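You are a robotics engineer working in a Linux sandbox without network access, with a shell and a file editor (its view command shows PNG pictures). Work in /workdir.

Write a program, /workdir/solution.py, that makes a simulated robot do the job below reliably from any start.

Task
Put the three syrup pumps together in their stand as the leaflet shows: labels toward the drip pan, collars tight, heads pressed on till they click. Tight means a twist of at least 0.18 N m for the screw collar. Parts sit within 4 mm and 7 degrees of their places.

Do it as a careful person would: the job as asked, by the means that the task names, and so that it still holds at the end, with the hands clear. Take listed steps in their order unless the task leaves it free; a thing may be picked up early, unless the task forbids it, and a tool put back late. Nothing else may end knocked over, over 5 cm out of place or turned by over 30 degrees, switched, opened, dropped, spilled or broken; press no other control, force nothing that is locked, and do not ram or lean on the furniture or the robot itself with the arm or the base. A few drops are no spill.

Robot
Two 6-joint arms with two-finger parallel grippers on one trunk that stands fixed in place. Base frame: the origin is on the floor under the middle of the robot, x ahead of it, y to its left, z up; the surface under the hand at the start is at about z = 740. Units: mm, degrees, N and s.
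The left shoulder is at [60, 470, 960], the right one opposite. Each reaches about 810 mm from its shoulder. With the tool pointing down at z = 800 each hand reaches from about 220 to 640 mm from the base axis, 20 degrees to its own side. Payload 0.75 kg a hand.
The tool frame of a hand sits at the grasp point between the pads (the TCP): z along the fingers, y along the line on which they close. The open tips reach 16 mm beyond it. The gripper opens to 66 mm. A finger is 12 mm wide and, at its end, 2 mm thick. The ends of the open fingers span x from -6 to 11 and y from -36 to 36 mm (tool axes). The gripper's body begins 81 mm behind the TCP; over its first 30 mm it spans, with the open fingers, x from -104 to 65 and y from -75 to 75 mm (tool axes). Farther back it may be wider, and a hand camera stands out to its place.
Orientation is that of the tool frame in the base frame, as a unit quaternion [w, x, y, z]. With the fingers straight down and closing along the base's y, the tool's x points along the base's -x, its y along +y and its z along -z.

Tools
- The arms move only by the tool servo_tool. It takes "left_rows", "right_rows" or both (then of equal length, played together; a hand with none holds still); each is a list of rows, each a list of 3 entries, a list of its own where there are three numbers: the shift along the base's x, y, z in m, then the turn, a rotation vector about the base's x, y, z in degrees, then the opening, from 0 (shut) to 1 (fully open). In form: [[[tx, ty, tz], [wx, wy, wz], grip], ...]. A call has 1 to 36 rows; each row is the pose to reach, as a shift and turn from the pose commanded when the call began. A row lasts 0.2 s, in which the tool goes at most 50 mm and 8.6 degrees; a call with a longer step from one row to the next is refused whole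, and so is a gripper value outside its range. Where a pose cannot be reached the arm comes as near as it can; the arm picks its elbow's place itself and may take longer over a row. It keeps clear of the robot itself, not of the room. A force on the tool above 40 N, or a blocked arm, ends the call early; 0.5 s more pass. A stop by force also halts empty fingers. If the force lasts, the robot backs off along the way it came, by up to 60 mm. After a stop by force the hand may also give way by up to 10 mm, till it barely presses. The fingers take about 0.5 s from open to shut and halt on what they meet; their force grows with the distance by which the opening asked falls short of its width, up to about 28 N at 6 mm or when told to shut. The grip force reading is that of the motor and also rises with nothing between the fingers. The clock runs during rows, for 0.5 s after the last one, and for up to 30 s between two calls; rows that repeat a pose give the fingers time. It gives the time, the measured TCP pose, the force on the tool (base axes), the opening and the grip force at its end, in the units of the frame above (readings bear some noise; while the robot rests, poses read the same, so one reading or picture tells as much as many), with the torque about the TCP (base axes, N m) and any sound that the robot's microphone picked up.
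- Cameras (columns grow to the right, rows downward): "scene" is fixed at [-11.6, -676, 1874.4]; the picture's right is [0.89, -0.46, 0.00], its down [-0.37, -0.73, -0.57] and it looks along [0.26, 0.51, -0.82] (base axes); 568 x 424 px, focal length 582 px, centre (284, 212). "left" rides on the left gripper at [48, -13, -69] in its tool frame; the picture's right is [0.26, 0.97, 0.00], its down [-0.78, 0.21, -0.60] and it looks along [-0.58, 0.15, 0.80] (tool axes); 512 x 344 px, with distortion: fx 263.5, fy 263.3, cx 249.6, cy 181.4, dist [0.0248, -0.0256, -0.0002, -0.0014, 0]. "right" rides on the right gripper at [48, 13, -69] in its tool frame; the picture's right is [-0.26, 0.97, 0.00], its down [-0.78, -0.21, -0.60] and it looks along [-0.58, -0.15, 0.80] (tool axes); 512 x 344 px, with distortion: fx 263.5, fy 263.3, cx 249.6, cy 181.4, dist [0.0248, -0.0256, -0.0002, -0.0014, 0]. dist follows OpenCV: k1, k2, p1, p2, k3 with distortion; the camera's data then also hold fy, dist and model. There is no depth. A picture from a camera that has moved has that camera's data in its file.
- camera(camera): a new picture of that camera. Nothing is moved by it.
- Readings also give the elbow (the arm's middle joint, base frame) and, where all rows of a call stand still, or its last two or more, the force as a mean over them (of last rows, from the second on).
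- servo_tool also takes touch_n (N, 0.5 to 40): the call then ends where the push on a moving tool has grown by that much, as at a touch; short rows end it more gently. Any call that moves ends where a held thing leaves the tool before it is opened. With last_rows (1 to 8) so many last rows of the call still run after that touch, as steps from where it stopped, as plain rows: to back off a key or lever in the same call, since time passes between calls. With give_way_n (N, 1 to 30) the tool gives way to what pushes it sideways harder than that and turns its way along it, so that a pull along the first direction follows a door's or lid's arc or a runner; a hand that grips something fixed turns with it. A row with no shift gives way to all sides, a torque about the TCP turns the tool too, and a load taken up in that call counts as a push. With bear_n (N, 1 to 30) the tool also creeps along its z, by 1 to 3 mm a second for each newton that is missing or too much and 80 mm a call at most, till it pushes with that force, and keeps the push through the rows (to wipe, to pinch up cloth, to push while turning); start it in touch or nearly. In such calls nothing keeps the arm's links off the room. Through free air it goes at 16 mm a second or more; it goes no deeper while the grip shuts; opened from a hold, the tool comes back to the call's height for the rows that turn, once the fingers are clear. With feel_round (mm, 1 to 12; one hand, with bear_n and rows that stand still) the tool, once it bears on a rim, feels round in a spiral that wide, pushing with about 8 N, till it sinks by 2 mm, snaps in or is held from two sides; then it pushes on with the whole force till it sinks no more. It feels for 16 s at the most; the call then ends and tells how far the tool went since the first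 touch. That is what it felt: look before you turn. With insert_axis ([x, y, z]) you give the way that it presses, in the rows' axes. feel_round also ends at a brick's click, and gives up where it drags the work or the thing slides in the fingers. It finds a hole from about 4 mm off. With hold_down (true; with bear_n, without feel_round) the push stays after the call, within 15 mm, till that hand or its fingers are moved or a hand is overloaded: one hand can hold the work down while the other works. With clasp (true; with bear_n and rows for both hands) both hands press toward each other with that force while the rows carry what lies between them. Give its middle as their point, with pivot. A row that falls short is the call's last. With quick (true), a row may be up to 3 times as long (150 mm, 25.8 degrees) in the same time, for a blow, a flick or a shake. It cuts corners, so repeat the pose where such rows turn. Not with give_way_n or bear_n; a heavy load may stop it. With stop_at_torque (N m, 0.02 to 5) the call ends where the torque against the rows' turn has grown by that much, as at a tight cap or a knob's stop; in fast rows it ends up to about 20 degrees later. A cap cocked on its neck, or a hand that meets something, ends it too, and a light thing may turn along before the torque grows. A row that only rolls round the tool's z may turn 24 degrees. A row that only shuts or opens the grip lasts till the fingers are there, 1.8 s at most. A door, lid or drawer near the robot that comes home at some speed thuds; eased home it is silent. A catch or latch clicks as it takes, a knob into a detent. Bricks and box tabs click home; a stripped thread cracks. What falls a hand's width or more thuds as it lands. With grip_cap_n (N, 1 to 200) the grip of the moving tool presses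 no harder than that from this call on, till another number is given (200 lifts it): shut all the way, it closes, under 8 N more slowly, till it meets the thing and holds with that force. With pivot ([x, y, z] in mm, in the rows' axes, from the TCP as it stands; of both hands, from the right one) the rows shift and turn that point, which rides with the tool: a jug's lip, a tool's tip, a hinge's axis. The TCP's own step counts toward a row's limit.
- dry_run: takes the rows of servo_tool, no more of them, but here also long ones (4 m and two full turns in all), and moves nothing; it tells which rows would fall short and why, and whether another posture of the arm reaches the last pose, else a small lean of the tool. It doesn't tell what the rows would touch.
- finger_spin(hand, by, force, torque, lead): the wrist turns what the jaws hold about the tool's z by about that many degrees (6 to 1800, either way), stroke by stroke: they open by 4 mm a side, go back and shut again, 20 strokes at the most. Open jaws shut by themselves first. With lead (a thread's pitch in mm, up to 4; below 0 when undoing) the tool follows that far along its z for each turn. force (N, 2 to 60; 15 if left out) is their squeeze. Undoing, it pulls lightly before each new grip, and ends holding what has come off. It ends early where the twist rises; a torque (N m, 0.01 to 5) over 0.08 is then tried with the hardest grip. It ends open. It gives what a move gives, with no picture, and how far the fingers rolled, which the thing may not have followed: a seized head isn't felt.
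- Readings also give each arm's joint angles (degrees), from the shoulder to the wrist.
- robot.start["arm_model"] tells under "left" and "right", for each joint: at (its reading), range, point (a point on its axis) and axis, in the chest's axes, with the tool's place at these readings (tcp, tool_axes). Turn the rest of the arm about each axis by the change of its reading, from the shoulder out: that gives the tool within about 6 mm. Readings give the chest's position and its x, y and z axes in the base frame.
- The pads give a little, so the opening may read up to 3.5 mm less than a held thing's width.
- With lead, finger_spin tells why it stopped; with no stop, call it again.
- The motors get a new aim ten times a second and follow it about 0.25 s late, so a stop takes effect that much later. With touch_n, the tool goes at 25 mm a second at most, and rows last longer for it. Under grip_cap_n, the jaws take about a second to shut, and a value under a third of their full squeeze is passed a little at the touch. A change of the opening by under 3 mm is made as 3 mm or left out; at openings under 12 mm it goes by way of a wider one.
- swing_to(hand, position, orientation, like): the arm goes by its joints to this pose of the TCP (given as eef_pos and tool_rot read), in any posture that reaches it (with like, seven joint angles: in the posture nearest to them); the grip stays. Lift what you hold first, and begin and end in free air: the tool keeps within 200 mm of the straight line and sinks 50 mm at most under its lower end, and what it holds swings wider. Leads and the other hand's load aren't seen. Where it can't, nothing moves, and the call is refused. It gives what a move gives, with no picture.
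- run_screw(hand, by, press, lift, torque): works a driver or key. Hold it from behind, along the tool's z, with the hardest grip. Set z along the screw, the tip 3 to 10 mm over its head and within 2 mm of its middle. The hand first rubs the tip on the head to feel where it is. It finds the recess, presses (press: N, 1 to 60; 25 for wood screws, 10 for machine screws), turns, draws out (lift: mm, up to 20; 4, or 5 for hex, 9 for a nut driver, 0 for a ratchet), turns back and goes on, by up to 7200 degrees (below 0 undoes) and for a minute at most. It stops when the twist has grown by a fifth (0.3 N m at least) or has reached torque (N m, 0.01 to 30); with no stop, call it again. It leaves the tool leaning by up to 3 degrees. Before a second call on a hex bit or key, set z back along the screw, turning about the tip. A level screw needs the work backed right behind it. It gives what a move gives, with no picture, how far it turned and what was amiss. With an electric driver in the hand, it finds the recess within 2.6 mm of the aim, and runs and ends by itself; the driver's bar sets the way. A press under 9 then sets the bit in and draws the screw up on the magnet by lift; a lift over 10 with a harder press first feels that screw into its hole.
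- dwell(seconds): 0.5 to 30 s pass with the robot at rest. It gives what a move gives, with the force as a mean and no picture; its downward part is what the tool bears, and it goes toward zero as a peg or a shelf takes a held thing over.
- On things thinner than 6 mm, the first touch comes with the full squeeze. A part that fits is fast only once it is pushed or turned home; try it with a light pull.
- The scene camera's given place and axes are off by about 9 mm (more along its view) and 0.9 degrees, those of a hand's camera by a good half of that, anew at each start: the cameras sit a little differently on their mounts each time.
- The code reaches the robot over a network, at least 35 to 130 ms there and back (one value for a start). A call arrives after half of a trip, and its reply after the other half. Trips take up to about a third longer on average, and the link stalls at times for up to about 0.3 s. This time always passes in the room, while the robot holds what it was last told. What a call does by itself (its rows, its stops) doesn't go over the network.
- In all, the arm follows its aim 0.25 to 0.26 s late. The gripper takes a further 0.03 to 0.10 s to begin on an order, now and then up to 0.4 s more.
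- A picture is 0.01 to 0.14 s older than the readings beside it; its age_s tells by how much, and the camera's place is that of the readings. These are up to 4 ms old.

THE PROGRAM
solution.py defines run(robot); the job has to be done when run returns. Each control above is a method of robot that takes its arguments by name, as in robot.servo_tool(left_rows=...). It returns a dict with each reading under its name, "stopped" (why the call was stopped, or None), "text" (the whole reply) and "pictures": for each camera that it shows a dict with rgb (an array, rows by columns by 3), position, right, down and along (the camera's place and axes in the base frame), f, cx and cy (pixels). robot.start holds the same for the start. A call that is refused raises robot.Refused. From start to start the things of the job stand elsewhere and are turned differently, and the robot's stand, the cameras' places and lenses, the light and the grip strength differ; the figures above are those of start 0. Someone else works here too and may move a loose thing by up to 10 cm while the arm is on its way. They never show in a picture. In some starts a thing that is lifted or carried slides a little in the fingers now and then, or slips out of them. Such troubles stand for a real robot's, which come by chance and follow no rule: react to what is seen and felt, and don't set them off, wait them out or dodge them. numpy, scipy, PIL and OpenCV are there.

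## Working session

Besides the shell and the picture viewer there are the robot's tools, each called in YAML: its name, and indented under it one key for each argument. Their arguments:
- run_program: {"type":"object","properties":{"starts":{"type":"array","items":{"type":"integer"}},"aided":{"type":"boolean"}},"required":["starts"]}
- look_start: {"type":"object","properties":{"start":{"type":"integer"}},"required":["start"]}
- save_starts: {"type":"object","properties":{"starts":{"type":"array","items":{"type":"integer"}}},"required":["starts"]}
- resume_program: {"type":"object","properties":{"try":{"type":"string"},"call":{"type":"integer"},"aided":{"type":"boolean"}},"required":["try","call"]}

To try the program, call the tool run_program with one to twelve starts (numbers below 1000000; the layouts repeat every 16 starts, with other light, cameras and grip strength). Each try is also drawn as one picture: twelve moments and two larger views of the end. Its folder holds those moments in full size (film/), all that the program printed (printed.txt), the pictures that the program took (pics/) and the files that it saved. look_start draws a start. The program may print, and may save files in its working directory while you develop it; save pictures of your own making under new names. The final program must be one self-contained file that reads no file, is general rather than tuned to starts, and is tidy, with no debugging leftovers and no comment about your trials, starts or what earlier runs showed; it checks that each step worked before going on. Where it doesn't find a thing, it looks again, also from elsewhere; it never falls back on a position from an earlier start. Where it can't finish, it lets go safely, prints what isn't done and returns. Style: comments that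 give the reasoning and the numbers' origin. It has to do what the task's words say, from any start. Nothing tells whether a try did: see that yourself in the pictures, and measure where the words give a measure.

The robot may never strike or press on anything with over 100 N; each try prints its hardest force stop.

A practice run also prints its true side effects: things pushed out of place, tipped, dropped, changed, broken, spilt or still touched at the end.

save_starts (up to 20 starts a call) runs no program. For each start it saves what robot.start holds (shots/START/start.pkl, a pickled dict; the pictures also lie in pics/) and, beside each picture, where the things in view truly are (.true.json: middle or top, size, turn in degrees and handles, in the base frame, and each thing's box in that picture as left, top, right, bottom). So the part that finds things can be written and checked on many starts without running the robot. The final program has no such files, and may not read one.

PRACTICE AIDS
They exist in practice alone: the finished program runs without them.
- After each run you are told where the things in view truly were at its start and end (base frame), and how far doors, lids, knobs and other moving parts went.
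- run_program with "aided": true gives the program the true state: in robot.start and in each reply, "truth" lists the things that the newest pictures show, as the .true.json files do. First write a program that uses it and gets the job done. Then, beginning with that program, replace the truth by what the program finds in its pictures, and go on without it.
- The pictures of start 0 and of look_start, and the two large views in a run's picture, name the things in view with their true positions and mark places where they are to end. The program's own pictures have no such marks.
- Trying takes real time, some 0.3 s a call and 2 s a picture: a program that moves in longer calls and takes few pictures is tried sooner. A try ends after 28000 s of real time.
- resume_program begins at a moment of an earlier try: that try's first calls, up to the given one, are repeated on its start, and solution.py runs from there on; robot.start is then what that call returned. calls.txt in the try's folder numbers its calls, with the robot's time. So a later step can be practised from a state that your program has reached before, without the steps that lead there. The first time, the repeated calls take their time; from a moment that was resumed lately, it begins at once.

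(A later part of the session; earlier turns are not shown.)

```bash
cd /workdir/dev/src; cat 45_find.py 50_arm.py 60_plan.py
```

```text
# --------------------------------------------------------------------------------------
# Finding things whose place is not known
# --------------------------------------------------------------------------------------
def resting(kind, *turns):
    """The pose of a thing that lies on the plane z = 0 after turns about x, y and z."""
    T = np.eye(4)
    for axis, degrees in turns:
        T = T @ spin(axis, degrees)
    return raised(T, -app(T, SHAPES[kind].skin)[:, 2].min())


# Upright first. A pump lies on its flange and the end of its tube, a head on its side and its spout.
RESTS = {kind: [np.eye(4)] for kind in SHAPES}
RESTS['bottle'] += [resting('bottle', (0, 90))]
RESTS['pump'] = [resting('pump', (0, 83))]
RESTS['collar'] += [resting('collar', (0, 90)), resting('collar', (0, 180))]
RESTS['head'] += [resting('head', (1, 90), (2, 11)), resting('head', (1, -90), (2, -11)), resting('head', (1, 180))]
PERIODS = {'stand': 360, 'head': 360, 'pump': 360}      # the others look the same after half a turn

# Colours against the board's, as logarithms: brightness, green over red, blue over red.
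DARK, PALE = (-1.15, .05, .28), (.05, .09, .37)
COLOURS = {'head': DARK, 'grate': DARK, 'collar': PALE, 'pan': PALE, 'pump': PALE, 'rack': PALE,
           'stand': (-1., .19, .6), 'honey': (-.7, -.44, -1.3), 'mustard': (-.36, -.04, -1.), 'molasses': (-1.4, -.26, -.38)}
COLOUR_SPREAD = (.6, .2, .35)


class Search:
    """Looks for things in some views of a patch of the table.

    Each view is laid flat on planes at many heights. On the plane at an edge's true height
    all views agree on it, and there a thing's level edges can be matched at every place and turn.
    """
    CELL, STEP = 2., 4.

    def __init__(self, world, views, low, high):
        self.world, self.views = world, [(view, world.camera(view)) for view in views]
        self.low, self.size = np.array(low), tuple(int(n) for n in np.subtract(high, low) / self.CELL)
        self.layers = {}

    def layer(self, level):
        if level not in self.layers:
            plane = np.c_[self.CELL * np.eye(4, 2), np.r_[self.low, TABLE + level * self.STEP, 1]]
            total, count = np.zeros(self.size[::-1] + (2,), np.float32), .7
            for view, camera in self.views:
                M = view.K @ inv(camera)[:3] @ plane
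                flat, free = (cv2.warpPerspective(image, M, self.size, flags=cv2.WARP_INVERSE_MAP | cv2.INTER_LINEAR)
                              for image in (view.logged, view.free))
                depth = M[2, 0] * np.arange(self.size[0]) + M[2, 1] * np.arange(self.size[1])[:, None] + M[2, 2]
                # Beyond half a metre a pixel is larger than a cell.
                weight = (free * (depth > 0) * np.clip((520 - depth) / 200, 0, 1)).astype(np.float32)
                total += edge_field(flat, .04) * weight[..., None]
                count = count + weight
            self.layers[level] = total / np.atleast_3d(count)
        return self.layers[level]

    def match(self, points, along):
        """How well edge points with these directions fit, for each place in the patch."""
        (w, h), score = self.size, np.zeros(self.size[::-1], np.float32)
        cells = np.round((points - TABLE * UP) / [self.CELL, self.CELL, self.STEP]).astype(int)
        for (i, j, level), way in zip(cells, -doubled(along) / len(points)):
            if abs(i) < w and abs(j) < h:
                part = self.layer(level)[max(j, 0):h + min(j, 0), max(i, 0):w + min(i, 0)]
                score[max(-j, 0):h - max(j, 0), max(-i, 0):w - max(i, 0)] += cv2.transform(part, way[None])
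        return score

    def guesses(self, kind, rest, heights):
        """The poses, resting so on one of these heights, at which the most edges show; best first."""
        shape, found = SHAPES[kind], []
        points, along, _ = shape.outline(app(inv(rest), app(rest, shape.middle) + 600 * UP))
        along = along @ rest[:3, :3].T
        level = np.flatnonzero(np.abs(along[:, 2]) < .5)
        level = level[np.linspace(0, len(level) - 1, min(len(level), 70)).astype(int)]
        # From one turn to the next the thing's ends move by two cells.
        turns = np.arange(0, PERIODS.get(kind, 180), np.degrees(2 * self.CELL / shape.reach))
        for height in heights:
            best, which = np.full(self.size[::-1], -1, np.float32), np.zeros(self.size[::-1])
            for turn in turns:
                T = upright(0, 0, height, turn)
                score = self.match(app(T @ rest, points[level]), unit(along[level, :2]) @ T[:2, :2].T)
                which[score > best] = turn
                best = np.maximum(best, score)
            for j, i in np.argwhere((best == cv2.dilate(best, np.ones((7, 7)))) & (best > .35 * best.max())):
                found.append((best[j, i], upright(*self.low + self.CELL * np.array([i, j]), height, which[j, i]) @ rest))
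        return [pose for _, pose in sorted(found, key=lambda guess: -guess[0])[:300]]

    def nearest(self, shape, pose):
        """Up to six views that show the thing, nearest first."""
        points = app(pose, shape.skin)
        distances = [norm(camera[:3, 3] - points.mean(0)) for _, camera in self.views]
        return [self.views[i] for i in np.argsort(distances) if distances[i] < 400 + shape.reach
                and self.views[i][0].shows(self.views[i][1], points).mean() > min(.3, 30 / shape.reach)][:6]

    def possible(self, thing, pose):
        """Whether a thing at this pose would rest on something, cut into nothing and have its colour."""
        name, shape = thing.name, thing.shape
        if name not in COLOURS:
            return True
        points = app(pose, shape.skin)
        column, gaps = np.vstack([points + UP * h for h in (0, 4, 8, 12)]), [np.inf]
        for other in self.world.in_place():
            if other.kind == thing.kind and norm(other.middle - app(pose, shape.middle)) < 24:
                return False    # that is the other one once more
            if other.kind != 'board' and norm(other.middle - points.mean(0)) < other.shape.reach + shape.reach + 5:
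                gaps += [other.shape.distance(app(inv(other.pose), column)).min(),
                         shape.distance(app(inv(pose) @ other.pose, other.shape.skin)).min()]
        foot = points[:, 2].min()
        if min(gaps) < -3 or foot < TABLE - 12 or (foot > BOARD + 9 and min(gaps) > 6):
            return False
        if name == 'stand' and len(self.world.load_of(thing)) > 1:
            return True
        inside, misfits = .3 * points.mean(0) + .7 * points, []
        for view, camera in self.nearest(shape, pose):
            shown = view.shows(camera, inside)
            if shown.any():
                red, green, blue = np.median(view.colours(camera, inside[shown]), 0) / self.world.wood[view.side] + .01
                tone = np.log([(red + green + blue) / 3, green / red, blue / red])
                misfits.append(norm((tone - COLOURS[name]) / COLOUR_SPREAD))
        # In some of the views another thing may stand in front.
        return len(misfits) > 0 and np.percentile(misfits, 30) < 1.2

    def fits(self, thing, pose, doubt, **options):
        """Fits to the nearest views, with what sits on the thing taken along."""
        load = [(other.shape, pose @ inv(thing.pose) @ other.pose) for other in self.world.load_of(thing)[1:]]
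        fits = [self.world.fit(view, thing.shape, pose, doubt, screens=load, **options)
                for view, _ in self.nearest(thing.shape, pose)]
        return [fit for fit in fits if fit.count]

    def confirm(self, thing, pose):
        """Fit a guess to the nearest views together; gives its grade and the pose."""
        world, shape = self.world, thing.shape
        doubt = np.repeat([3., min(np.degrees(6 / shape.reach), 10)], 3)
        for narrowing in (1, 1, .4, .1):
            fits = self.fits(thing, pose, doubt * narrowing)
            weight, pull = np.diag(doubt ** -2), np.zeros(6)
            for fit in fits:
                trust = np.linalg.inv(np.eye(6) + fit.weight @ fit.H @ world.P @ fit.H.T) * fit.share ** 2
                weight, pull = weight + trust @ fit.weight, pull + trust @ fit.pull
            pose = nudge(pose, np.linalg.solve(weight, pull))
        # A pose that hovers or is sunk in has probably taken one parallel edge for another.
        return joint_grade(fits) - .01 * np.clip(abs(self.hover(thing, pose)) - 6, 0, 10), pose

    def hover(self, thing, pose):
        """How high above the ground a thing at this pose would be; at the board's edge there is no telling."""
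        height, margin = self.world.ground(app(pose, thing.shape.middle))
        return (app(pose, thing.shape.skin)[:, 2].min() - height) * (margin > 12)

    def find(self, thing, heights):
        """The likeliest poses of a thing, each with its grade, best first."""
        found = []
        for rest in RESTS[thing.kind]:
            guesses = (pose for pose in self.guesses(thing.kind, rest, heights)
                       if self.hover(thing, pose) > -5 and self.possible(thing, pose))
            found += [self.confirm(thing, pose) for pose in itertools.islice(guesses, 8)]
        return sorted(found, key=lambda match: -match[0])


# --------------------------------------------------------------------------------------
# Moving a soft arm to within a fraction of a millimetre
# --------------------------------------------------------------------------------------
OPEN = 66.


class Arm:
    """Aims each joint past its target by what sag and friction will take away again."""
    STIFFNESS = np.radians([200, 285, 227, 60, 60, 20])     # N m per degree

    def __init__(self, robot, body):
        self.robot, self.body, self.side, self.links = robot, body, body.side, body.links
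        self.opening = OPEN
        self.held, self.grasp = None, 0.    # the thing in the fingers, and their opening as they took it
        self.parked = False
        self.take(robot.start)
        self.resume()

    def resume(self):
        """At the start and after a stop, the arm hangs at rest under its command."""
        self.aim = self.body.q + self.sag(self.body.q)      # the commanded pose, as joint angles
        self.way = np.zeros(6)                              # how each joint last moved
        self.bias = self.free_bias = np.zeros(6)            # the lag that no model explains: now, and in free air

    def take(self, reply):
        self.body.q = self.links.read(reply, self.side)
        self.width = reply[self.side + '_gripper_width']
        self.reply = reply

    @property
    def empty(self):
        """Whether the fingers have closed further than what they took would let them."""
        return self.width < self.grasp - min(4, .6 * self.grasp)

    def stretch(self, q):
        a, b = self.links.lengths[:2] * np.sin(np.radians([q[1] + self.links.crook, q[1] + q[2]]))
        return (a + b - 450) / 100

    def sag(self, q):
        return np.array([0, -.58, .1, 0, 0, 0]) * self.stretch(q) - [0, .8, .4, 0, 0, 0]

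    def friction(self, q):
        """Half of each joint's dead band, taken a little small so that a reversal never overshoots."""
        return .85 * np.array([.27, .77 + .16 * self.stretch(q), .3, .15, .08, .3])

    def follow(self, path, force=0., **options):
        """Run through joint angles, one to a row, and end pushing down with a force."""
        aims, last = [self.aim], self.body.q
        for i, q in enumerate(path):
            moving = np.abs(q - last) > .06
            self.way, last = np.where(moving, np.sign(q - last), self.way), np.where(moving, q, last)
            push = np.degrees(self.links.jacobian(q)[2]) * -1e-3 * np.ravel(force)[min(i, np.size(force) - 1)]
            aim = q + self.bias + self.sag(q) + self.friction(q) * self.way + push / self.STIFFNESS
            aims += self.rows(aims[-1], aim)
        # The robot solves for its joints anew only when 0.4 degrees or 1 mm are missing;
        # a last row that rolls by more than that makes it take up the whole aim.
        aims.insert(-1, aims[-1] - [0, 0, 0, 0, 0, .85 * (self.way[5] or 1)])
        aims = np.array(aims)
        while len(aims) > 1:
            # A call has 36 rows at most, and its turns are told from where it began, so they stay well under 180.
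            turns = [norm(self.step(aims[0], aim)[3:]) for aim in aims[1:37]]
            count = int(np.cumprod(np.less(turns, 120)).sum())
            self.send(aims[1:count + 1], **options)
            aims = aims[count:]

    def step(self, a, b):
        return gap(self.links.forward(b)[0], self.links.forward(a)[0])

    def rows(self, a, b):
        """The way between two aims in steps within a row's limits of 50 mm and 8.6 degrees."""
        step = self.step(a, b)
        if norm(step[:3]) < 44 and norm(step[3:]) < 7 and norm(b - a) < 30:
            return [b]
        return self.rows(a, (a + b) / 2) + self.rows((a + b) / 2, b)

    def send(self, aims, **options):
        steps = [self.step(self.aim, aim) for aim in aims]
        rows = [[(d[:3] / 1000).tolist(), d[3:].tolist(), self.opening / OPEN] for d in steps]
        try:
            self.take(self.robot.servo_tool(**{self.side + '_rows': rows}, **options))
        except self.robot.Refused as refusal:
            raise Trouble(str(refusal))
        self.aim = aims[-1]
        stopped = self.reply['stopped']
        if stopped and 'torque grew' not in stopped:
            self.resume()
            raise Trouble(stopped)

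    def set_fingers(self, opening, **options):
        self.opening = min(opening, OPEN)
        self.send([self.aim], **options)

    def relax(self):
        """Aim at the middle of each joint's dead band: the hand then stays put and presses on nothing."""
        self.way = np.zeros(6)
        self.follow([self.body.q])

    def roll(self, by, step, **options):
        """Turn the last joint alone, so many degrees to a row."""
        start, rows = self.aim, int(np.ceil(abs(by) / step))
        for aims in np.array_split(np.linspace(start, start + [0, 0, 0, 0, 0, by], rows + 1)[1:],
                                   int(max(rows / 36.1, abs(by) / 160)) + 1):
            self.send(aims, **options)
            if self.reply['stopped']:
                self.aim = np.r_[start[:5], self.body.q[5]]
                break

    def twist(self):
        """The torque of the last joint in N m, as the mean of some readings."""
        moments = [self.reply[self.side + '_moment']]
        moments += [self.robot.dwell(seconds=.5)[self.side + '_moment'] for _ in range(2)]
        return -np.mean(moments, 0) @ self.pose()[:3, 2]

    def pose(self):
        return self.body.tool()

    def glide(self, goal, pace=6., learn=True, **options):
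        """A straight move at `pace` mm a row, slowing at the end so that the joints do not swing on."""
        start = self.pose()
        d = gap(goal, start)
        rows = int(max(norm(d[:3]) / pace, norm(d[3:]) / 3)) + 1
        shares = np.sin(np.linspace(0, np.pi / 2, rows + rows // 2 + 1)[1:])
        path = self.body.solve(np.array([nudge(start, d * share) for share in shares]))
        self.follow(path, **options)
        if learn:
            self.learn(path[-1])

    def learn(self, wanted, free=False):
        """Aim off by the last miss. Near things it may be a touch, so there the push is kept to some 10 N."""
        # Each move ends 0.1 to 0.2 degrees astray by chance, so a small miss is only half believed.
        miss = wanted - self.body.q
        bias = self.bias + np.clip(miss, -2, 2) * np.where(np.abs(miss) > .35, .85, .5)
        self.free_bias = bias if free else self.free_bias
        self.bias = np.clip(bias, self.free_bias - .9, self.free_bias + .9)

    def settle(self, goal, within=1., points=np.zeros((1, 3)), tries=6):
        """Come down to a pose until some points that ride with the hand are within so many mm sideways.

        Each joint takes a short run-up the way it will go on, so its friction has no slack left.
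        """
        q = self.body.solve(goal)
        back = self.body.solve(raised(goal, 6)) - q
        back = np.sign(back + 1e-3) * np.maximum(np.abs(back), .35)
        bias, blocked = self.bias, 0
        for _ in range(tries):
            self.follow([q + back * share for share in (1, 1, .5, .15, 0)])
            self.learn(q)
            miss = app(goal, points) - app(self.pose(), points)
            if norm(miss[:, :2]).max() < within and np.abs(miss[:, 2]).max() < 2 and norm(gap(goal, self.pose())[3:]) < 1:
                return
            blocked += miss[:, 2].mean() < -2.5
            if blocked == 3:
                self.bias = bias
                return


# --------------------------------------------------------------------------------------
# Planning: what the arms reach, what the hands would touch, where to grip
# --------------------------------------------------------------------------------------
HIGH = 940.     # with the tool this high, the fingers pass over a finished bottle (892) by 30 mm


def as_balls(points):
    return np.pad(points, ((0, 0), (0, 1)))


def hand_balls(width):
    """The hand as balls (x, y, z, radius) in the tool frame."""
    corners = finger_sections(width)
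    fingers = [a + (b - a) * share for finger in corners for a, b in zip(finger, finger[1:]) for share in (0, .5)]
    fingers = np.vstack([np.vstack([c, (c[:2] + c[2:]) / 2]) for c in fingers])
    rail = lattice([-12, 12], np.linspace(-63, 63, 8), [-94], [15])
    cameras = np.vstack([lattice([54], [-13, 13], [-78], [14]), lattice([-88, -66], [-9, 9], [-118], [20])])
    wrist = [[0, 0, -125, 38], [0, 0, -165, 42], [0, 0, -200, 45]]
    return np.vstack([as_balls(fingers), rail, cameras, wrist])


FOREARM = lattice([0], [0], [-40, -80, -120, -160], [30])       # balls back from the wrist


def room(poses, balls, obstacles, far=40., table=True):
    """For each pose of the balls, the least distance to the obstacles or the table, up to `far`."""
    points = np.einsum('nij,bj->nbi', poses[:, :3, :3], balls[:, :3]) + poses[:, None, :3, 3]
    radii = np.broadcast_to(balls[:, 3], points.shape[:2])
    least = np.minimum(points[..., 2] - radii - (TABLE if table else 0), far)
    for shape, pose in obstacles:
        local = (points - pose[:3, 3]) @ pose[:3, :3]
        near = np.maximum(shape.low - local, local - shape.high).max(-1) - radii < far
        if near.any():
            least[near] = np.minimum(least[near], shape.distance(local[near]) - radii[near])
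    return least.min(1)


def strain(body, poses):
    """How awkward the arm is at each pose: about 0 at ease, infinite out of range.

    A nearly straight elbow or wrist turns the joints' friction into large errors of the hand.
    """
    q = body.solve(poses)
    bend = np.minimum(q[..., 2], q[..., 2] + body.offsets[2]) - body.links.crook
    spare = np.minimum(q - body.links.range[:, 0], body.links.range[:, 1] - q).min(-1)
    inside = (spare > 2.5) & (bend > 17) & (q[..., 2] < 160) & (q[..., 4] > 15) & (np.abs(q[..., 3]) < 100)
    cost = (np.maximum(55 - bend, 0) / 25) ** 2 + (np.maximum(40 - q[..., 4], 0) / 20) ** 2 + (q[..., 3] / 70) ** 2
    return np.where(inside, cost + (q[..., 5] / 200) ** 2 + (np.maximum(9 - spare, 0) / 4) ** 2, np.inf)


def effort(body, poses):
    """The strain, and the lean of the tool: an upright hand sees and places best."""
    return strain(body, poses) + ((180 - tilt_of(poses)) / 35) ** 2


class Grips:
    """Ways to hold a thing: the tool's pose in its frame, the width gripped, the opening beforehand."""

    def __init__(self, *spots):
        rows = [(frame(place) @ spin(1, sum(roll)) @ spin(2, yaw) @ spin(1, 180 - lean) @ frame(-PAD), width, cost)
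                for place, yaws, leans, width, cost, *roll in spots for yaw in yaws for lean in leans]
        self.holds, self.widths, self.costs = (np.array(column) for column in zip(*rows))
        self.openings = np.minimum(self.widths + 16, OPEN)

    def likeness(self, grip):
        """1 for the grips that put the fingers where this one does, falling to 0 some 25 degrees or 4 mm away."""
        apart = inv(self.holds[grip] @ frame(PAD)) @ self.holds @ frame(PAD)
        turned = np.degrees(np.arccos(np.minimum(np.abs(apart[:, 1, 1]), 1))) + tilt_of(apart)
        return np.exp(-(turned / 25) ** 2 - (norm(apart[:, :3, 3]) / 4) ** 2)


FETCH = 5       # the cost of a grip that serves to fetch a part, but not to fit it
AROUND = np.arange(0, 360, 15)
ALONG, ACROSS = (0, 180), (90, 270)     # the fingers close along the part's y, or across it
LEANS = (0, 10, 20, 28, 36, 44, -12)
ANY_LEAN = LEANS + (50, -28, -46, -54, -62, -76, -90, 62, 76, 90, 105, 120, 134, 180, -160, -136, -118)
# Each spot: where the pads go, the hand's turns and leans, the width there, a cost, and maybe a roll of the hand.
GRIPS = {
    'stand': Grips(*[((x, 30, 25), ACROSS, LEANS, 26, .3) for x in (-39, 39)],
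                   *[((x, 1.2, 25), ALONG, LEANS, 6, abs(x) / 39) for x in (-78, 0, 78)], ((0, 58.8, 25), ALONG, LEANS, 6, 1.5)),
    'rack': Grips(*[((x, 0, 82), ALONG, LEANS, 44, abs(x) / 60) for x in (-60, -25, 25, 60)]),
    # By the neck, or, to stand it up again, by the body near its centre of weight.
    'bottle': Grips(((0, 0, 81), AROUND, ANY_LEAN, 26, 0), ((0, 0, 50), ALONG + ACROSS, ANY_LEAN, 50, 2)),
    # Round the whole pan the rear finger would meet the bottles, so it is pinched by a wall.
    'pan': Grips(*[((x, y, 14), ALONG, LEANS, 2, abs(x) / 40) for x in (-35, 0, 35) for y in (-23, 23)]),
    'grate': Grips(((0, 0, 22), ALONG, LEANS, 11, 0), ((0, 0, 22), ACROSS, LEANS, 28, .5)),
    'pump': Grips(((0, 0, 89), AROUND, ANY_LEAN, 13.4, 0)),
    # The highest grips are for a part beside the board, whose edge would stop the fingertips.
    'collar': Grips(((0, 0, 11), AROUND, ANY_LEAN, 36, 0), ((0, 0, 7.5), AROUND[::2], ANY_LEAN, 36, 1),
                    ((0, 0, 18), AROUND[::2], ANY_LEAN, 36, 3)),
    # The fingers keep 55 degrees or more away from the spout; on a head that lies, one finger passes beside it.
    'head': Grips(((0, 0, 13), [a + b for a in ACROSS for b in range(-36, 37, 12)], ANY_LEAN, 24, 0),
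                  ((0, 0, 18.5), [a + b for a in ACROSS for b in (-24, 0, 24)], ANY_LEAN, 24, 3),
                  ((0, 0, 5.5), ALONG, (-136, -118, -105, -90, -76, -62, 76, 90, 105, 120, 134), 24, FETCH),
                  ((0, 0, 5.5), (12, 168), (-118, -90, -76, -62, 105, 120), 24, FETCH),
                  ((0, 0, 5.5), (192, 348), (-118, -105, 62, 76, 90, 120), 24, FETCH),
                  *[((0, -35, 17), ACROSS, ANY_LEAN, 5.4, FETCH, roll) for roll in range(-36, 37, 12)]),
}
# A head that is let go with this lean rights itself; it would fall over from about 43 degrees on.
RIGHTING = [resting('head', (1, lean)) for lean in (-27, 27)]


def come_to_rest(pose):
    """The pose that a thing takes after it is let go on the board."""
    return upright(*pose[:2, 3], BOARD, yaw_of(pose)) if 10 < tilt_of(pose) < 30 else pose
```

```bash
cd /workdir/dev/src; cat 70_move.py 72_look.py
```

```text
# --------------------------------------------------------------------------------------
# Getting about
# --------------------------------------------------------------------------------------
class Mover:
    def __init__(self, robot):
        self.robot = robot
        self.world = World(robot.start)
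        self.arms = [Arm(robot, body) for body in self.world.bodies.values()]
        self.stand, self.board = self.world.things[:2]

    def obstacles(self, but=()):
        easel = [] if self.board.lost else [(EASEL, self.board.pose @ EASEL_PLACE)]
        return [(thing.shape, thing.pose) for thing in self.world.in_place() if thing not in but] + easel

    def balls(self, arm):
        """The hand and what it holds."""
        balls = hand_balls(max(arm.width, arm.opening))
        if arm.held:
            balls = np.vstack([balls, as_balls(app(arm.held.pose, arm.held.shape.skin))])
        return balls

    def lifted(self, arm, pose, by):
        """Joint angles for a pose raised by so much, drawn in toward the shoulder if that is too far."""
        pose = raised(pose, by)
        wrist = app(pose, -UP * arm.links.lengths[2]) - arm.links.shoulder
        level = np.sqrt(max(.98 * arm.links.lengths[:2].sum() ** 2 - wrist[2] ** 2, 1))
        return arm.body.solve(shifted(pose, np.r_[wrist[:2] * min(level / norm(wrist[:2]) - 1, 0), 0]))

    def travel(self, arm, goal, floor=0.):
        for other in self.arms:
            if other is not arm:
                self.park(other)
        arm.parked = False
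        self.go(arm, goal, floor)

    def park(self, arm):
        """Out to its own side, high above everything."""
        if not arm.parked:
            self.go(arm, upright(330, arm.links.shoulder[1], 1030) @ spin(1, 180), HIGH)
            arm.parked = True

    def go(self, arm, goal, floor):
        """Up, across and down again, no higher than it takes to pass everything by 20 mm."""
        start, balls, obstacles = arm.pose(), self.balls(arm), self.obstacles()
        heights = np.array([start[2, 3], goal[2, 3]])
        enough = 20
        if norm(gap(goal, start) / [40, 40, 100, 20, 20, 20]) < 1:
            enough = min(20, room(np.array([start, goal]), balls, obstacles).min() - 1)
        for level in np.arange(max(heights.min(), floor), 1200, 15):
            rises = np.maximum(level - heights, 0)
            across = np.linspace(self.lifted(arm, start, rises[0]), self.lifted(arm, goal, rises[1]), 25)
            if room(np.array([arm.body.tool(q) for q in across]), balls, obstacles).min() >= enough:
                break
        way = np.array([arm.body.q] + [self.lifted(arm, start, h) for h in np.linspace(0, rises[0], 6)[1:]] +
                       list(across) + [self.lifted(arm, goal, h) for h in np.linspace(rises[1], 0, 6)[1:]])
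        poses = np.array([arm.links.forward(q)[0] for q in way])
        steps = np.array([gap(a, b) for a, b in zip(poses[1:], poses)])
        # On average 22 mm or 4.5 degrees to a row, starting and ending softly.
        clock = np.r_[0, np.cumsum(np.maximum(norm(steps[:, :3]) / 22, norm(steps[:, 3:]) / 4.5) + 1e-6)]
        ticks = clock[-1] * (1 - np.cos(np.linspace(0, np.pi, int(clock[-1]) + 4)[1:])) / 2
        arm.follow(np.array([np.interp(ticks, clock, joint) for joint in way.T]).T)
        arm.learn(way[-1], free=True)


# --------------------------------------------------------------------------------------
# Looking
# --------------------------------------------------------------------------------------
FIELD = (200, -500), (740, 680)     # corners of the part of the table that the hands can reach


class Observer(Mover):
    def snap(self, arm):
        picture = self.robot.camera(camera=arm.side)['pictures'][arm.side]
        view = View(picture, arm.side, arm.links.inverse(camera_pose(picture) @ inv(arm.body.nominal)), arm.width)
        view.mask(arm.body.mount)
        return view

    def look(self, arm, thing):
        """Take a picture, correct everything by it, and tell whether it shows a thing where it should be."""
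        fit = self.world.see(self.snap(arm)).get(thing)
        return fit is not None and fit.good

    def vantage(self, arm, points, distance, earlier=(), along=None, floor=0.):
        """A pose from which the camera sees some points clear of the fingers: its cost, it, the line of sight.

        The line of sight is to differ from the earlier ones, and to run along a given one if there is one.
        """
        yaw, tilt, roll = lattice(AROUND, [-25, -12, 0, 15, 30, 42], [-15, 0, 15]).T
        poses = spin(2, yaw) @ spin(1, 180 - tilt) @ spin(0, roll)
        eyes = poses @ arm.body.mount
        sights = eyes[:, :3, :3] @ unit(np.array([0, -.22, 1]))     # 12 degrees off the middle, away from the fingers
        places = points.mean(0) - sights * distance
        poses[:, :3, 3] = places - eyes[:, :3, 3]
        cost = .5 * effort(arm.body, poses) + norm(arm.body.solve(poses) - arm.body.q) / 200
        cost += arm.parked + 5 * bool(arm.held)
        cost += sum(3 * np.exp(-(norm(sights - before) / .45) ** 2) for before in earlier)
        cost += 0 if along is None else 8 * norm(sights - along) ** 2
        cost[poses[:, 2, 3] < floor] = np.inf
        obstacles, best = self.obstacles(), (np.inf, None, None)
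        screens = [(shape, pose) for shape, pose in obstacles if shape.distance(app(inv(pose), points)).max() > 3]
        for i in np.argsort(cost):
            if cost[i] >= best[0]:
                break
            if room(poses[i, None], self.balls(arm), obstacles)[0] > 22:
                hidden = np.any([shape.hides(app(inv(pose), places[i]), app(inv(pose), points))
                                 for shape, pose in screens] + [np.zeros(len(points))], axis=0)
                best = min(best, (cost[i] + 6 * hidden.mean(), poses[i], sights[i]), key=lambda option: option[0])
        return best

    def face(self, points, distance, earlier, arms=None, **wishes):
        """Bring the handiest camera to a vantage; gives its arm, or None if there is no vantage."""
        options = [(*self.vantage(arm, points, distance, earlier[-3:], **wishes), arm) for arm in arms or self.arms]
        _, pose, sight, arm = min(options, key=lambda option: option[0])
        if pose is None:
            return None
        earlier.append(sight)
        self.travel(arm, pose, wishes.get('floor', 0))
        return arm

    def inspect(self, thing, distance=150):
        """Whether close pictures from different sides show a thing about where it should be."""
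        points = app(thing.pose, thing.shape.skin[::len(thing.shape.skin) // 30 + 1])
        points, earlier, views = points[points[:, 2] >= np.median(points[:, 2]) - 1], [], []
        # It may have been moved, so the fingertips stay 20 mm higher than it and all that it carries.
        floor = max(app(part.pose, part.shape.skin)[:, 2].max() for part in self.world.load_of(thing)) + TIP + 20
        for _ in range(3):
            arm = (self.face(points, distance + thing.shape.reach / 2, earlier, floor=floor) or
                   self.face(points, distance + 100 + thing.shape.reach / 2, earlier, floor=floor))
            if arm:
                views.append(self.snap(arm))
                self.world.see(views[-1], [other for other in self.world.known() if other not in self.world.load_of(thing)])
            if len(views) > 1 and self.world.measure(thing, views):
                return True
        return False

    def tour(self, targets, arms=None):
        """Pictures of these places from high above, where nothing unknown can be in the way."""
        views, earlier = [], []
        for x, y in targets:
            for inward in (0, .1, .2):
                target = np.array([[x + (300 - x) * inward, y * (1 - inward), BOARD + 20]])
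                arm = self.face(target, 280, earlier, arms, floor=HIGH, along=-UP * .4)
                if arm:
                    views.append(self.snap(arm))
                    break
        return views

    def overview(self, shift):
        """Both arms go over their halves in two rows, and both look at the middle."""
        return [view for arm, ys in zip(self.arms, ((10, 70, 220, 370, 520), (90, 30, -110, -240, -370)))
                for view in self.tour([(x + shift[0], y + shift[1]) for i, y in enumerate(ys)
                                       for x in (360, 560)[::(-1) ** i]], [arm])]

    def calibrate(self, views):
        """Find the stand in a single view; its many crisp edges then tell both arms' errors."""
        world, stand = self.world, self.stand
        for view in views[::3]:
            world.see_fingers(view)
        for view in views:
            view.mask(world.bodies[view.side].mount)
        for view in views:
            for pose in Search(world, [view], *FIELD).guesses('stand', np.eye(4), [BOARD])[:2]:
                fit = world.fit(view, stand.shape, pose, [5, 5, 0, 0, 0, 3])
                if fit.grade > .93 and fit.seen == 1:
                    world.put(stand, pose, [20, 20, .2, .05, .05, 8])
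                    stand.firm = True
                    for other in sorted(views, key=lambda other: other is not view):
                        world.see(other)
                    return True
        return False

    def survey(self):
        """Find everything, the large things first, and go over the table again for what is missing."""
        world, board, views = self.world, self.board, []
        for shift in ((0, 0), (40, -60), (-40, 60)):
            views += self.overview(shift)
            if self.stand.lost and not self.calibrate(views):
                continue
            if board.lost:
                pose = Search(world, views, *FIELD).guesses('board', np.eye(4), [BOARD])[0]
                world.put(board, upright(*pose[:2, 3], BOARD, wrap(yaw_of(pose), 180)), [4, 6, .2, .05, .05, 1])
                for view in views:
                    world.see(view, [board])
                points = app(board.pose, lattice(np.linspace(-130, 130, 8), np.linspace(-380, 380, 20), [0]))
                for side in world.bodies:
                    shots = [(view, world.camera(view)) for view in views if view.side == side]
                    world.wood[side] = np.median(np.vstack([view.colours(camera, points[view.shows(camera, points)])
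                                                            for view, camera in shots
                                                            if view.shows(camera, points).any()]), 0)
            for kinds in (('rack', 'pan', 'grate', 'bottle'), ('collar', 'head')):
                self.discover([t for t in world.things if t.lost and t.kind in kinds], views, FIELD, (TABLE, BOARD))
            if not any(thing.lost for thing in world.things):
                break
        return not board.lost

    def discover(self, things, views, patch, heights):
        """Search some views for lost things; what is not beyond doubt has to bear a close look."""
        world, search = self.world, Search(self.world, views, *patch)
        for thing in things:
            options = (match for match in search.find(thing, heights) if search.possible(thing, match[1]))
            for grade, pose in itertools.islice(options, 3):
                if grade < .66:
                    break
                world.move(thing, pose)
                if grade > .9:
                    world.adopt(thing, [world.fit(view, thing.shape, pose, [2, 2, 2, .5, .5, 1], thing, believed=False)
                                        for view, _ in search.nearest(thing.shape, pose)])
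                    break
                if self.inspect(thing):
                    break
                world.lose(thing)

    def seek(self, thing):
        """Find a thing again: round where it last was, since it is moved by 10 cm at most, then everywhere."""
        self.world.lose(thing)
        centre, heights = thing.middle[:2], (TABLE, BOARD)
        for turn in (0, 30):
            around = centre + spin(2, np.arange(0, 360, 60) + turn)[:, :2, 0] * (70 + 2 * turn)
            reach = 150 + thing.shape.reach + 2 * turn
            self.discover([thing], self.tour(np.clip(around, *FIELD)), (centre - reach, centre + reach), heights)
            heights = (TABLE, BOARD, BOARD + 10, BOARD + 23)    # it may have fallen on the stand or the grate
            if not thing.lost:
                return
        self.discover([thing], self.overview((0, 0)), FIELD, heights)

    def find_label(self, bottle):
        """Look at one face after another till the label's is clear, and make that the bottle's front."""
        tried, earlier = np.zeros(4), []
        for _ in range(5):
            if np.diff(np.sort(bottle.faces))[-1] > 3.2:
                break
            options = []
            for face in range(4):
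                T = bottle.pose @ spin(2, 90 * face)
                points = app(T, lattice([-16, 0, 16], [-29], [31, 42, 55]))
                along = unit(T[:3, 1] - UP * .9)
                cost = min(self.vantage(arm, points, 190, along=along)[0] for arm in self.arms)
                options.append((cost + 6 * tried[face] - np.clip(bottle.faces[face], -6, 1) * 1.5, face, points, along))
            _, face, points, along = min(options, key=lambda option: option[0])
            tried[face] += 1
            arm = self.face(points, 190, earlier, along=along)
            if arm:
                self.look(arm, bottle)
        front = bottle.faces.argmax()
        bottle.pose, bottle.faces = bottle.pose @ spin(2, 90 * front), np.roll(bottle.faces, -front)
```

```bash
cd /workdir/dev/src; cat 74_handle.py 76_stand.py
```

```text
# --------------------------------------------------------------------------------------
# Picking and placing
# --------------------------------------------------------------------------------------
HOVER = 45.     # the hand comes down on a thing from this high
DETOUR = 5.     # what it costs to put a thing down on the way, against the efforts of the arms
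# Where to try next when a part misses its opening, in units of its play there.
PECKS = np.array([(0, 0), (0, 0), (1.1, 0), (-1.1, 0), (0, 1.1), (0, -1.1), (1.7, 1.7), (-1.7, -1.7), (1.7, -1.7), (-1.7, 1.7)])
# Heights are in mm above the seat. For each part: the height at which it is clear of its base; its play;
# and its gates, each with the heights aimed at in turn and the ones that show it is through.
FITTINGS = {
    'bottle': (26, .9, {26: [(18, 21), (10, 13), (-3, 3.5)]}),      # the pocket's rim
    'pan': (6, 1., {}),                                             # see `corner`
    'grate': (16, 2.2, {16: [(8, 12), (-3, 3.5)]}),                 # the pan's rim
    'pump': (76, 1.2, {76: [(64, 70)], 13: [(3, 8), (-3, 4)]}),     # its tube, then its body enter the neck
    'collar': (39, .9, {8: [(-3, 3.2)]}),                           # over the stem, then onto the neck
    'head': (10.4, .7, {10.4: [(1.5, 8.8)]}),                       # onto the stem, down to the catch at 5
}


class Handler(Observer):
    def usable(self, arm, holds, openings, pose, rise, thing, extra=()):
        """The cost of each hold with a thing at a pose, the hand coming down to it from `rise` above."""
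        tools = pose @ holds
        cost = effort(arm.body, tools) + .5 * strain(arm.body, raised(tools, rise))
        cost[tilt_of(tools) < 120] = np.inf
        obstacles = self.obstacles(self.world.load_of(thing) if thing.kind == 'rack' else [thing]) + list(extra)
        q = arm.body.solve(tools)
        forearms = shifted(spin(2, q[:, 0]) @ spin(1, q[:, 1] + q[:, 2]), (tools @ [0, 0, -arm.links.lengths[2], 1])[:, :3])
        for opening in np.unique(openings):
            some = np.isfinite(cost) & (openings == opening)
            if some.any():
                gaps = np.min([room(raised(tools[some], h), hand_balls(opening), obstacles, 15) for h in (0, 20, 40)] +
                              [room(forearms[some], FOREARM, obstacles, 15)], 0)
                cost[some] += np.where(gaps > .5, np.exp(-gaps / 3) * 3, np.inf)
        return cost

    def usable_as_held(self, arm, pose, rise):
        return self.usable(arm, inv(arm.held.pose)[None], np.array([arm.width + 14]), pose, rise, arm.held)[0]

    def costs(self, thing, pose, rise=HOVER, extra=()):
        grips = GRIPS[thing.kind]
        return np.array([self.usable(arm, grips.holds, grips.openings, pose, rise, thing, extra) for arm in self.arms])

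    def free_poses(self, thing, rests, keep_off=()):
        """Poses on free parts of the board, for each rest and turn: one near the thing, one that both arms reach."""
        shape, poses = thing.shape, []
        spots = app(self.board.pose, lattice(np.linspace(-120, 120, 9), np.linspace(-360, 360, 25), [0]))
        obstacles = self.obstacles([thing, self.board]) + list(keep_off)
        reaches = np.array([norm((spots - arm.links.shoulder)[:, :2]) for arm in self.arms])
        near = norm(spots - app(self.world.where(thing), shape.middle)) + 2 * np.maximum(reaches.min(0) - 520, 0)
        outside = shape.skin[::len(shape.skin) // 40 + 1]
        for rest, turn in itertools.product(rests, AROUND[::2]):
            T = spin(2, turn) @ rest
            there = shifted(np.repeat(T[None], len(spots), 0), spots - app(T, shape.middle) * [1, 1, 0])
            corners = np.einsum('nij,bj->nbi', inv(self.board.pose) @ there, np.c_[outside, np.ones(len(outside))])
            gaps = room(raised(there, 5), as_balls(outside), obstacles, 35, table=False)
            free = (gaps > 16) & (np.abs(corners[..., :2]) < [146, 396]).all((1, 2))
            crowding = np.where(free, 4 * (35 - gaps), np.inf)
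            poses += [there[i] for i in {np.argmin(crowding + near), np.argmin(crowding + 2 * reaches.max(0))} if free[i]]
        return poses

    def lift_for(self, thing):
        return max(HOVER, FITTINGS[thing.kind][0] + 10) if thing.base else HOVER

    def plan(self, thing, goals, rise):
        """The next move toward one of some poses: cost, arm, grip, and a goal's index or a pose on the way.

        Where no one grip serves at both ends, the thing is put down once or twice and taken anew.
        """
        extra = GRIPS[thing.kind].costs
        taking = self.costs(thing, thing.squared, self.lift_for(thing)) + extra + thing.shunned
        ends = np.where(extra < FETCH, 1.5 * np.array([self.costs(thing, goal, rise) for goal in goals]), np.inf)
        targets = list(range(len(goals)))
        if (taking + ends).min() > 2 * DETOUR and np.isfinite(taking).any() and np.isfinite(ends).any():
            lying = raised(thing.pose, -app(thing.pose, thing.shape.skin)[:, 2].min())
            rests = [rest for rest in RESTS[thing.kind] if tilt_of(rest) < tilt_of(lying) - 45] or RESTS[thing.kind][:1]
            if 45 < tilt_of(lying) < 135:
                rests = rests + [lying] + RIGHTING * (thing.kind == 'head')
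            stops = self.free_poses(thing, rests + [lying] * (thing.kind == 'pump' and tilt_of(lying) < 45))
            there, onward = np.array([self.costs(thing, stop) for stop in stops]), ends.min(0)
            after = np.array([cost if come_to_rest(stop) is stop else self.costs(thing, come_to_rest(stop))
                              for stop, cost in zip(stops, there)])
            for _ in range(2 * len(stops[:1])):
                via = there + DETOUR + (after + extra + onward).min((1, 2), keepdims=True)
                onward = np.minimum(onward, via.min(0))
            ends, targets = np.concatenate([ends, via]) if stops else ends, targets + stops
        total = taking + ends
        i, side, grip = np.unravel_index(total.argmin(), total.shape)
        return total.min(), self.arms[side], grip, targets[i]

    def reach_for(self, arm, thing, hold, opening, within=1.2):
        """Bring the open fingers round a thing, looking at it twice on the way down; tells whether they got there."""
        wide = room(raised(thing.squared @ hold, HOVER)[None], hand_balls(OPEN), self.obstacles())[0] > 8
        arm.opening = OPEN if wide else opening
        self.travel(arm, raised(thing.squared @ hold, HOVER))
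        self.world.loosen(thing, .35 * thing.leeway)
        seen = self.look(arm, thing)
        if not seen and not thing.base:
            raise Trouble(f'the {thing.name} is not where it was')
        arm.opening = opening
        arm.glide(raised(thing.squared @ hold, 22))
        if not self.look(arm, thing) and not seen:
            raise Trouble(f'the {thing.name} is not where it was')
        arm.glide(raised(thing.squared @ hold, 6))
        arm.settle(thing.squared @ hold, within)
        arm.relax()
        # A fingertip that stands on the board's edge leaves the hand a little high, which does no harm.
        miss = gap(arm.pose(), thing.squared @ hold)
        return norm(miss[:2]) < 3.5 and -4 < miss[2] < 6

    def take(self, arm, thing, grip):
        grips = GRIPS[thing.kind]
        hold = grips.holds[grip]
        there = self.reach_for(arm, thing, hold, grips.openings[grip])
        if there:
            arm.set_fingers(0)
        # The pads give, so the opening reads a little less than the width.
        if not there or not -min(4, .6 * grips.widths[grip]) < arm.width - grips.widths[grip] < 4:
            thing.shunned = thing.shunned + 4 * grips.likeness(grip)
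            raise Trouble(f'the fingers did not close on the {thing.name}')
        in_hand = inv(arm.pose()) @ thing.squared
        in_hand[1, 3] -= app(in_hand, app(hold, PAD))[1]      # the fingers have centred it
        self.world.put(thing, in_hand, [.7, .4, .7, 1, 1, 1], arm.side)
        arm.held, arm.grasp = thing, arm.width

    def pick_up(self, arm, thing, grip):
        lift = self.lift_for(thing) - 15 * (not thing.base)
        self.take(arm, thing, grip)
        arm.glide(raised(arm.pose(), lift), 8)
        self.watch_load(arm)

    def watch_load(self, arm):
        """See how the held thing lies in the fingers; it may have slid or swung."""
        thing = arm.held
        if arm.empty:
            raise Trouble(f'the {thing.name} has slipped out')
        self.world.loosen(thing, .1 * thing.leeway)
        return self.world.see(self.snap(arm))

    def let_go(self, arm, base=None, seat=None):
        """Open the fingers without a jolt and draw them away upward."""
        thing = arm.held
        if seat is None:
            self.world.put(thing, self.world.where(thing), 2 * PLAY, base=base, hand=arm.body)
        else:
            self.world.put(thing, base.pose @ seat, 2 * PLAY, base=base)
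        arm.held = None
        arm.relax()
        arm.set_fingers(arm.width + 14)
        if thing.kind == 'head' and tilt_of(arm.pose()) < 150:
            arm.glide(arm.pose() @ frame(-20 * UP))     # a finger may be under the spout
        arm.glide(raised(arm.pose(), HOVER), 8)
        arm.opening = OPEN

    def tool_for(self, arm, pose):
        """Where the tool has to be for the held thing to have a pose."""
        tool = pose @ inv(arm.held.pose)
        q = arm.body.solve(tool)
        if norm(gap(arm.body.tool(q), tool)) > 2 or (np.abs(q - arm.links.range.mean(1)) > np.ptp(arm.links.range, axis=1) / 2).any():
            raise Trouble(f'the {arm.held.name} cannot be brought there as it is held')
        return tool

    def put_down(self, arm, pose):
        thing = arm.held
        self.travel(arm, self.tool_for(arm, raised(pose, 25)))
        self.watch_load(arm)
        arm.glide(self.tool_for(arm, raised(pose, 5)))
        arm.glide(self.tool_for(arm, raised(pose, -3)), 2., learn=False)
        self.let_go(arm)
        thing.pose = come_to_rest(thing.pose)
        if not self.inspect(thing):
            self.seek(thing)

    def put_aside(self, arm):
        """Put the held thing down anywhere that its hold allows, if need be just as it hangs."""
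        thing, there = arm.held, self.world.where(arm.held)
        for rests in (RESTS[thing.kind], [raised(there, -app(there, thing.shape.skin)[:, 2].min())]):
            poses = self.free_poses(thing, rests)
            costs = [self.usable_as_held(arm, pose, HOVER) + tilt_of(pose) / 20 for pose in poses]
            if np.isfinite(costs).any():
                return self.put_down(arm, poses[np.argmin(costs)])
        raise Trouble(f'there is no place to put the {thing.name}')

    def insert(self, arm, base, seat):
        """Lower the held thing through its gates to a seat on a base.

        The arm is too soft to feel a touch, but a part that is in line sinks past a gate, and one that
        is not stays on top. That one is lifted, looked at, and tried a little to one side.
        """
        thing, world = arm.held, self.world
        clear, play, gates = FITTINGS[thing.kind]

        def tool(height, aside=(0, 0)):
            return self.tool_for(arm, base.pose @ seat @ frame((*aside, height)))

        def sinks(aim, aside):
            arm.glide(tool(aim, aside), 3.5, learn=False)
            return self.height(thing, base, seat)

        self.travel(arm, tool(clear + 20))
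        world.loosen(self.stand, [.7, .7, 0, 0, 0, .3])
        fits = self.watch_load(arm)
        if thing.kind == 'head' and not (base in fits and fits[base].count > 30):
            # Seen from above, the head hides the stem, so the hand steps back to show it.
            self.travel(arm, shifted(tool(clear + 35), -35 * unit(arm.pose()[:3, 0] * [1, 1, 0])))
            self.watch_load(arm)
            self.travel(arm, tool(clear + 20))
        if self.stand.misses:
            raise Trouble('the stand is not where it was')
        if thing.kind == 'pan':
            return self.corner(arm, base.pose @ seat)
        # A square part has to clear its opening at all four corners.
        corners = lattice([-1, 1], [-1, 1], [0]) * thing.shape.high * (thing.kind in ('bottle', 'grate'))
        for gate, stages in gates.items():
            for i, aside in enumerate(PECKS * play):
                if i or gate == max(gates):
                    arm.glide(tool(gate + 8))
                    self.watch_load(arm)
                    if thing.misses > 1:
                        raise Trouble(f'the {thing.name} has shifted in the fingers')
                    arm.settle(tool(gate + 3, aside), min(play, 1.2), app(thing.pose, corners + UP * (max(gates) - gate)))
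                if all(sinks(aim, aside) < through for aim, through in stages):
                    break
            else:
                raise Trouble(f'the {thing.name} does not go in')

    def corner(self, arm, goal):
        """The pan hinges in the pinch and its ends are out of sight, so it cannot be lined up to a millimetre.

        One corner is dipped well inside the frame and drawn into the frame's corner; then the rest drops in.
        """
        x, y, _ = app(inv(arm.held.pose), PAD)
        side = np.array([np.sign(x + 5), np.sign(y), 1])
        corner = side * SHAPES['pan'].high * [1, 1, 0]
        # The other two sides then lie about as high as the frame.
        dipped = frame(corner, rot([-5 * side[1], 1.2 * side[0], 0])) @ frame(-corner)

        def tool(place, lean):
            return self.tool_for(arm, goal @ frame(side * place) @ lean)

        arm.glide(tool((-6, -5, 15), dipped))
        arm.settle(tool((-6, -5, 9), dipped), 1.5)
        for place in ((-6, -5, -2), (-6, 4, -2), (5, 4, -2)):
            arm.glide(tool(place, dipped), 2.5, learn=False)
        for place in ((4, 3, -3), (0, 0, -2)):
            arm.glide(tool(place, np.eye(4)), 1.5, learn=False)

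    def height(self, thing, base, seat):
        return (inv(base.pose @ seat) @ self.world.where(thing))[2, 3]


# --------------------------------------------------------------------------------------
# Bringing the stand within reach
# --------------------------------------------------------------------------------------
def plate_gaps(poses, points):
    """Seen from above, the least distance from the stand's plate at each pose to some points."""
    local = np.einsum('nbi,nij->nbj', points[None] - poses[:, None, :3, 3], poses[:, :3, :3])
    over = np.abs(local[..., :2]) - SHAPES['stand'].high[:2]
    return (norm(np.maximum(over, 0)) + np.minimum(over.max(-1), 0)).min(1)


def slid(pose, moves):
    """The pose shifted by x and y and turned about its own z, for each of some moves (x, y, turn)."""
    return shifted(pose @ spin(2, moves[:, 2]), moves * [1, 1, 0])


class StandMover(Handler):
    """A collar can only be turned by an upright hand, which reaches some 560 mm from its shoulder.

    The stand is loose, so it is slid over the board till every pocket is that near to one of the arms.
    """

    slides = 0                  # how often it has been slid
    rack_shift = np.zeros(3)    # how far the rack has been moved out of the way

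    def best_slide(self):
        """The cheapest move of the stand, which may be none, and the things that are in its way."""
        stand = self.stand
        moves = lattice(np.arange(-180, 181, 15), np.arange(-240, 241, 15), np.arange(-90, 91, 15)).astype(float)
        poses = slid(stand.pose, moves)
        cost = (norm(moves[:, :2]) + 2 * np.abs(moves[:, 2])) / 120 + (1.5 + 2 * self.slides) * moves.any(1)
        # It has to stand firm, with its middle well on the board and the bottles' weight hardly past the edge.
        corners = np.c_[lattice([-120, 120], [-70, 70], [0]), np.ones(4)]
        pockets = np.c_[POCKETS, np.zeros(3), np.ones(3)]
        on_board = inv(self.board.pose) @ poses
        cost += np.maximum(np.abs(on_board[:, 0] @ corners.T).max(1) - 150, 0) / 40
        cost[moves.any(1) & ((np.abs(on_board[:, 0, 3]) > 105) | (np.abs(on_board[:, 0] @ pockets.T).max(1) > 160))] = np.inf
        reach = np.array([norm(np.swapaxes(poses[:, :2] @ pockets.T, 1, 2) - arm.links.shoulder[:2]) for arm in self.arms])
        cost += np.where(reach.min(0) < np.where(moves.any(1), 562, 574)[:, None], (np.maximum(reach.min(0) - 525, 0) / 25) ** 2, np.inf).sum(1)
        # Bottles come from one side and the small parts from the other, so a leaning hand of either is to reach.
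        cost += .5 * np.minimum((np.maximum(reach - 600, 0) / 50) ** 2, DETOUR).sum((0, 2))
        some = np.argsort(cost)[:700]
        moves, poses, cost = moves[some], poses[some], cost[some]
        # Pan and heads are held one way only, so it matters which way the hand has to lean.
        for kind, places in (('pan', [(*PAN_PLACE, FLOOR)]), ('head', [(x, y, FLOOR + HEAD_ON) for x, y in POCKETS])):
            holds = GRIPS[kind].holds[GRIPS[kind].costs < 2]
            lying = np.mean([thing.middle for thing in self.world.all(kind)], 0)
            nearest = min(self.arms, key=lambda arm: norm(arm.links.shoulder - lying))
            for place in places:
                tools = frame(place) @ holds[tilt_of(holds) > 130]
                tools = tools[room(tools, hand_balls(20), self.filled(np.eye(4))[::3], table=False) > 3]
                cost += np.min([.6 * effort(arm.body, poses[:, None] @ tools).min(1) +
                                DETOUR * (arm is not nearest) * (1.5 if kind == 'pan' else .6) for arm in self.arms], 0)
        in_way = {}
        for thing in self.world.in_place():
            if thing.kind not in ('stand', 'board') and not thing.base:
                points = app(thing.pose, thing.shape.skin[::len(thing.shape.skin) // 50 + 1])
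                gaps = np.array([plate_gaps(slid(stand.pose, moves * share), points) for share in (0, .2, .4, .6, .8, 1)])
                in_way[thing] = gaps.min(0) < np.minimum(12, gaps[0] - 1)
                crowding = np.clip(1 - gaps[-1] / (70 if thing.kind == 'rack' else 35), 0, 1)
                cost += np.where(in_way[thing], np.inf if thing.kind == 'rack' else 3, 1.5 * crowding)
        best = cost.argmin()
        return moves[best] * np.isfinite(cost[best]), [thing for thing in in_way if in_way[thing][best]]

    def filled(self, pose):
        """What will stand in the pockets in the end, as obstacles."""
        parts = (('bottle', 0), ('collar', COLLAR_TIGHT), ('head', HEAD_ON))
        return [(SHAPES[kind], pose @ frame((x, y, FLOOR + z))) for x, y in POCKETS for kind, z in parts]

    def hemmed_in(self):
        """The loose parts that the hands could hardly get at any more once the stand is filled."""
        def cost(thing, extra=()):
            return (self.costs(thing, thing.pose, extra=extra) + GRIPS[thing.kind].costs).min()
        parts = [thing for thing in self.world.in_place() if thing.kind in FITTINGS and not thing.base]
        return [thing for thing in parts if cost(thing, self.filled(self.stand.pose)) > cost(thing) + 3.5]

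    def clear_away(self, thing, move=np.zeros(3), keep_off=()):
        way = slid(self.stand.pose, np.outer(np.linspace(0, 1, 6), move))
        places = self.free_poses(thing, RESTS[thing.kind][:1], [(self.stand.shape, pose) for pose in way] + list(keep_off))
        places = [place for place in places if self.costs(thing, place, extra=self.filled(way[-1])).min() < 2.5]
        cost, arm, grip, target = self.plan(thing, places, HOVER) if places else [np.inf] * 4
        if not np.isfinite(cost):
            raise Trouble(f'the {thing.name} cannot be cleared away')
        self.pick_up(arm, thing, grip)
        self.put_down(arm, places[target] if np.ndim(target) == 0 else target)

    def unblock(self, thing, goals, rise):
        """Move the neighbour that keeps the hands away from a thing or from its seat."""
        world = self.world

        def cost_with(other, by):
            poses = {part: part.pose for part in world.load_of(other)}
            for part in poses:
                part.pose = shifted(part.pose, by)
            cost = self.costs(thing, thing.squared, self.lift_for(thing)).min()
            cost += min(self.costs(thing, goal, rise).min() for goal in goals)
            for part in poses:
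                part.pose = poses[part]
            return cost

        others = [t for t in world.in_place() if not t.base and t.kind not in ('stand', 'board') and t is not thing]
        others = [t for t in others if np.isfinite(cost_with(t, UP * 1e3))]
        if not others or np.isfinite(cost_with(others[0], np.zeros(3))):
            raise Trouble(f'the {thing.name} is out of reach')
        other = min(others, key=lambda t: t.kind == 'rack')
        if other.kind != 'rack':
            return self.clear_away(other, keep_off=[(BERTH, frame(pose[:3, 3])) for pose in (thing.pose, goals[0])])
        # The rack is none of the job's parts, so it has to stay within 5 cm of its place.
        moves = spin(2, yaw_of(other.pose) + AROUND[::2])[:, :3, 0] * 40 - self.rack_shift
        obstacles = self.obstacles(world.load_of(other) + [self.board])
        gaps = room(np.array([shifted(other.pose, move) for move in moves]), as_balls(other.shape.skin), obstacles, table=False)
        costs = [cost_with(other, move) + abs(move @ other.pose[:3, 1]) / 20 for move in moves] + np.where(gaps > 4, 0, np.inf)
        if not np.isfinite(costs).any():
            raise Trouble(f'the rack is in the way of the {thing.name}')
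        self.rack_shift = self.rack_shift + self.slide(other, moves[costs.argmin()])

    def slide(self, thing, move):
        """Pinch the stand or the rack and slide it as much of the way as that hold allows; gives that part."""
        world, grips, shares = self.world, GRIPS[thing.kind], np.linspace(0, 1, 9)
        way = slid(thing.pose, np.outer(shares, move))
        costs = np.array([self.costs(thing, pose) for pose in way])
        rolls = np.stack([arm.body.solve(way[:, None] @ grips.holds)[..., 5] for arm in self.arms], 1)
        costs[1:][np.abs(np.diff(rolls, axis=0)) > 90] = np.inf
        costs = (np.maximum.accumulate(costs) + grips.costs + 8 * (1 - shares[:, None, None]))[1:]
        if not np.isfinite(costs).any():
            raise Trouble(f'the {thing.name} is out of reach')
        last, side, grip = np.unravel_index(costs.argmin(), costs.shape)
        arm, move, start = self.arms[side], move * shares[last + 1], thing.pose
        load = {part: inv(start) @ part.pose for part in world.load_of(thing)[1:]}
        self.take(arm, thing, grip)
        try:
            rows = int(max(norm(move[:2]) / 5, abs(move[2]) / 2)) + 2
            way = slid(start, np.outer(np.r_[0, np.linspace(0, 1, rows), 1], move))
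            # The stand weighs about 13 N. Bearing half of that keeps within the payload and halves the friction.
            arm.follow(arm.body.solve(way @ inv(thing.pose)), force=-6.5 * (thing is self.stand))
        finally:
            self.let_go(arm)
            thing.pose, thing.firm = upright(*thing.pose[:2, 3], start[2, 3], yaw_of(thing.pose)), True
            for part, seat in load.items():
                world.put(part, thing.pose @ seat, PLAY, base=part.base)
        if not self.inspect(thing):
            self.seek(thing)
        return move
```

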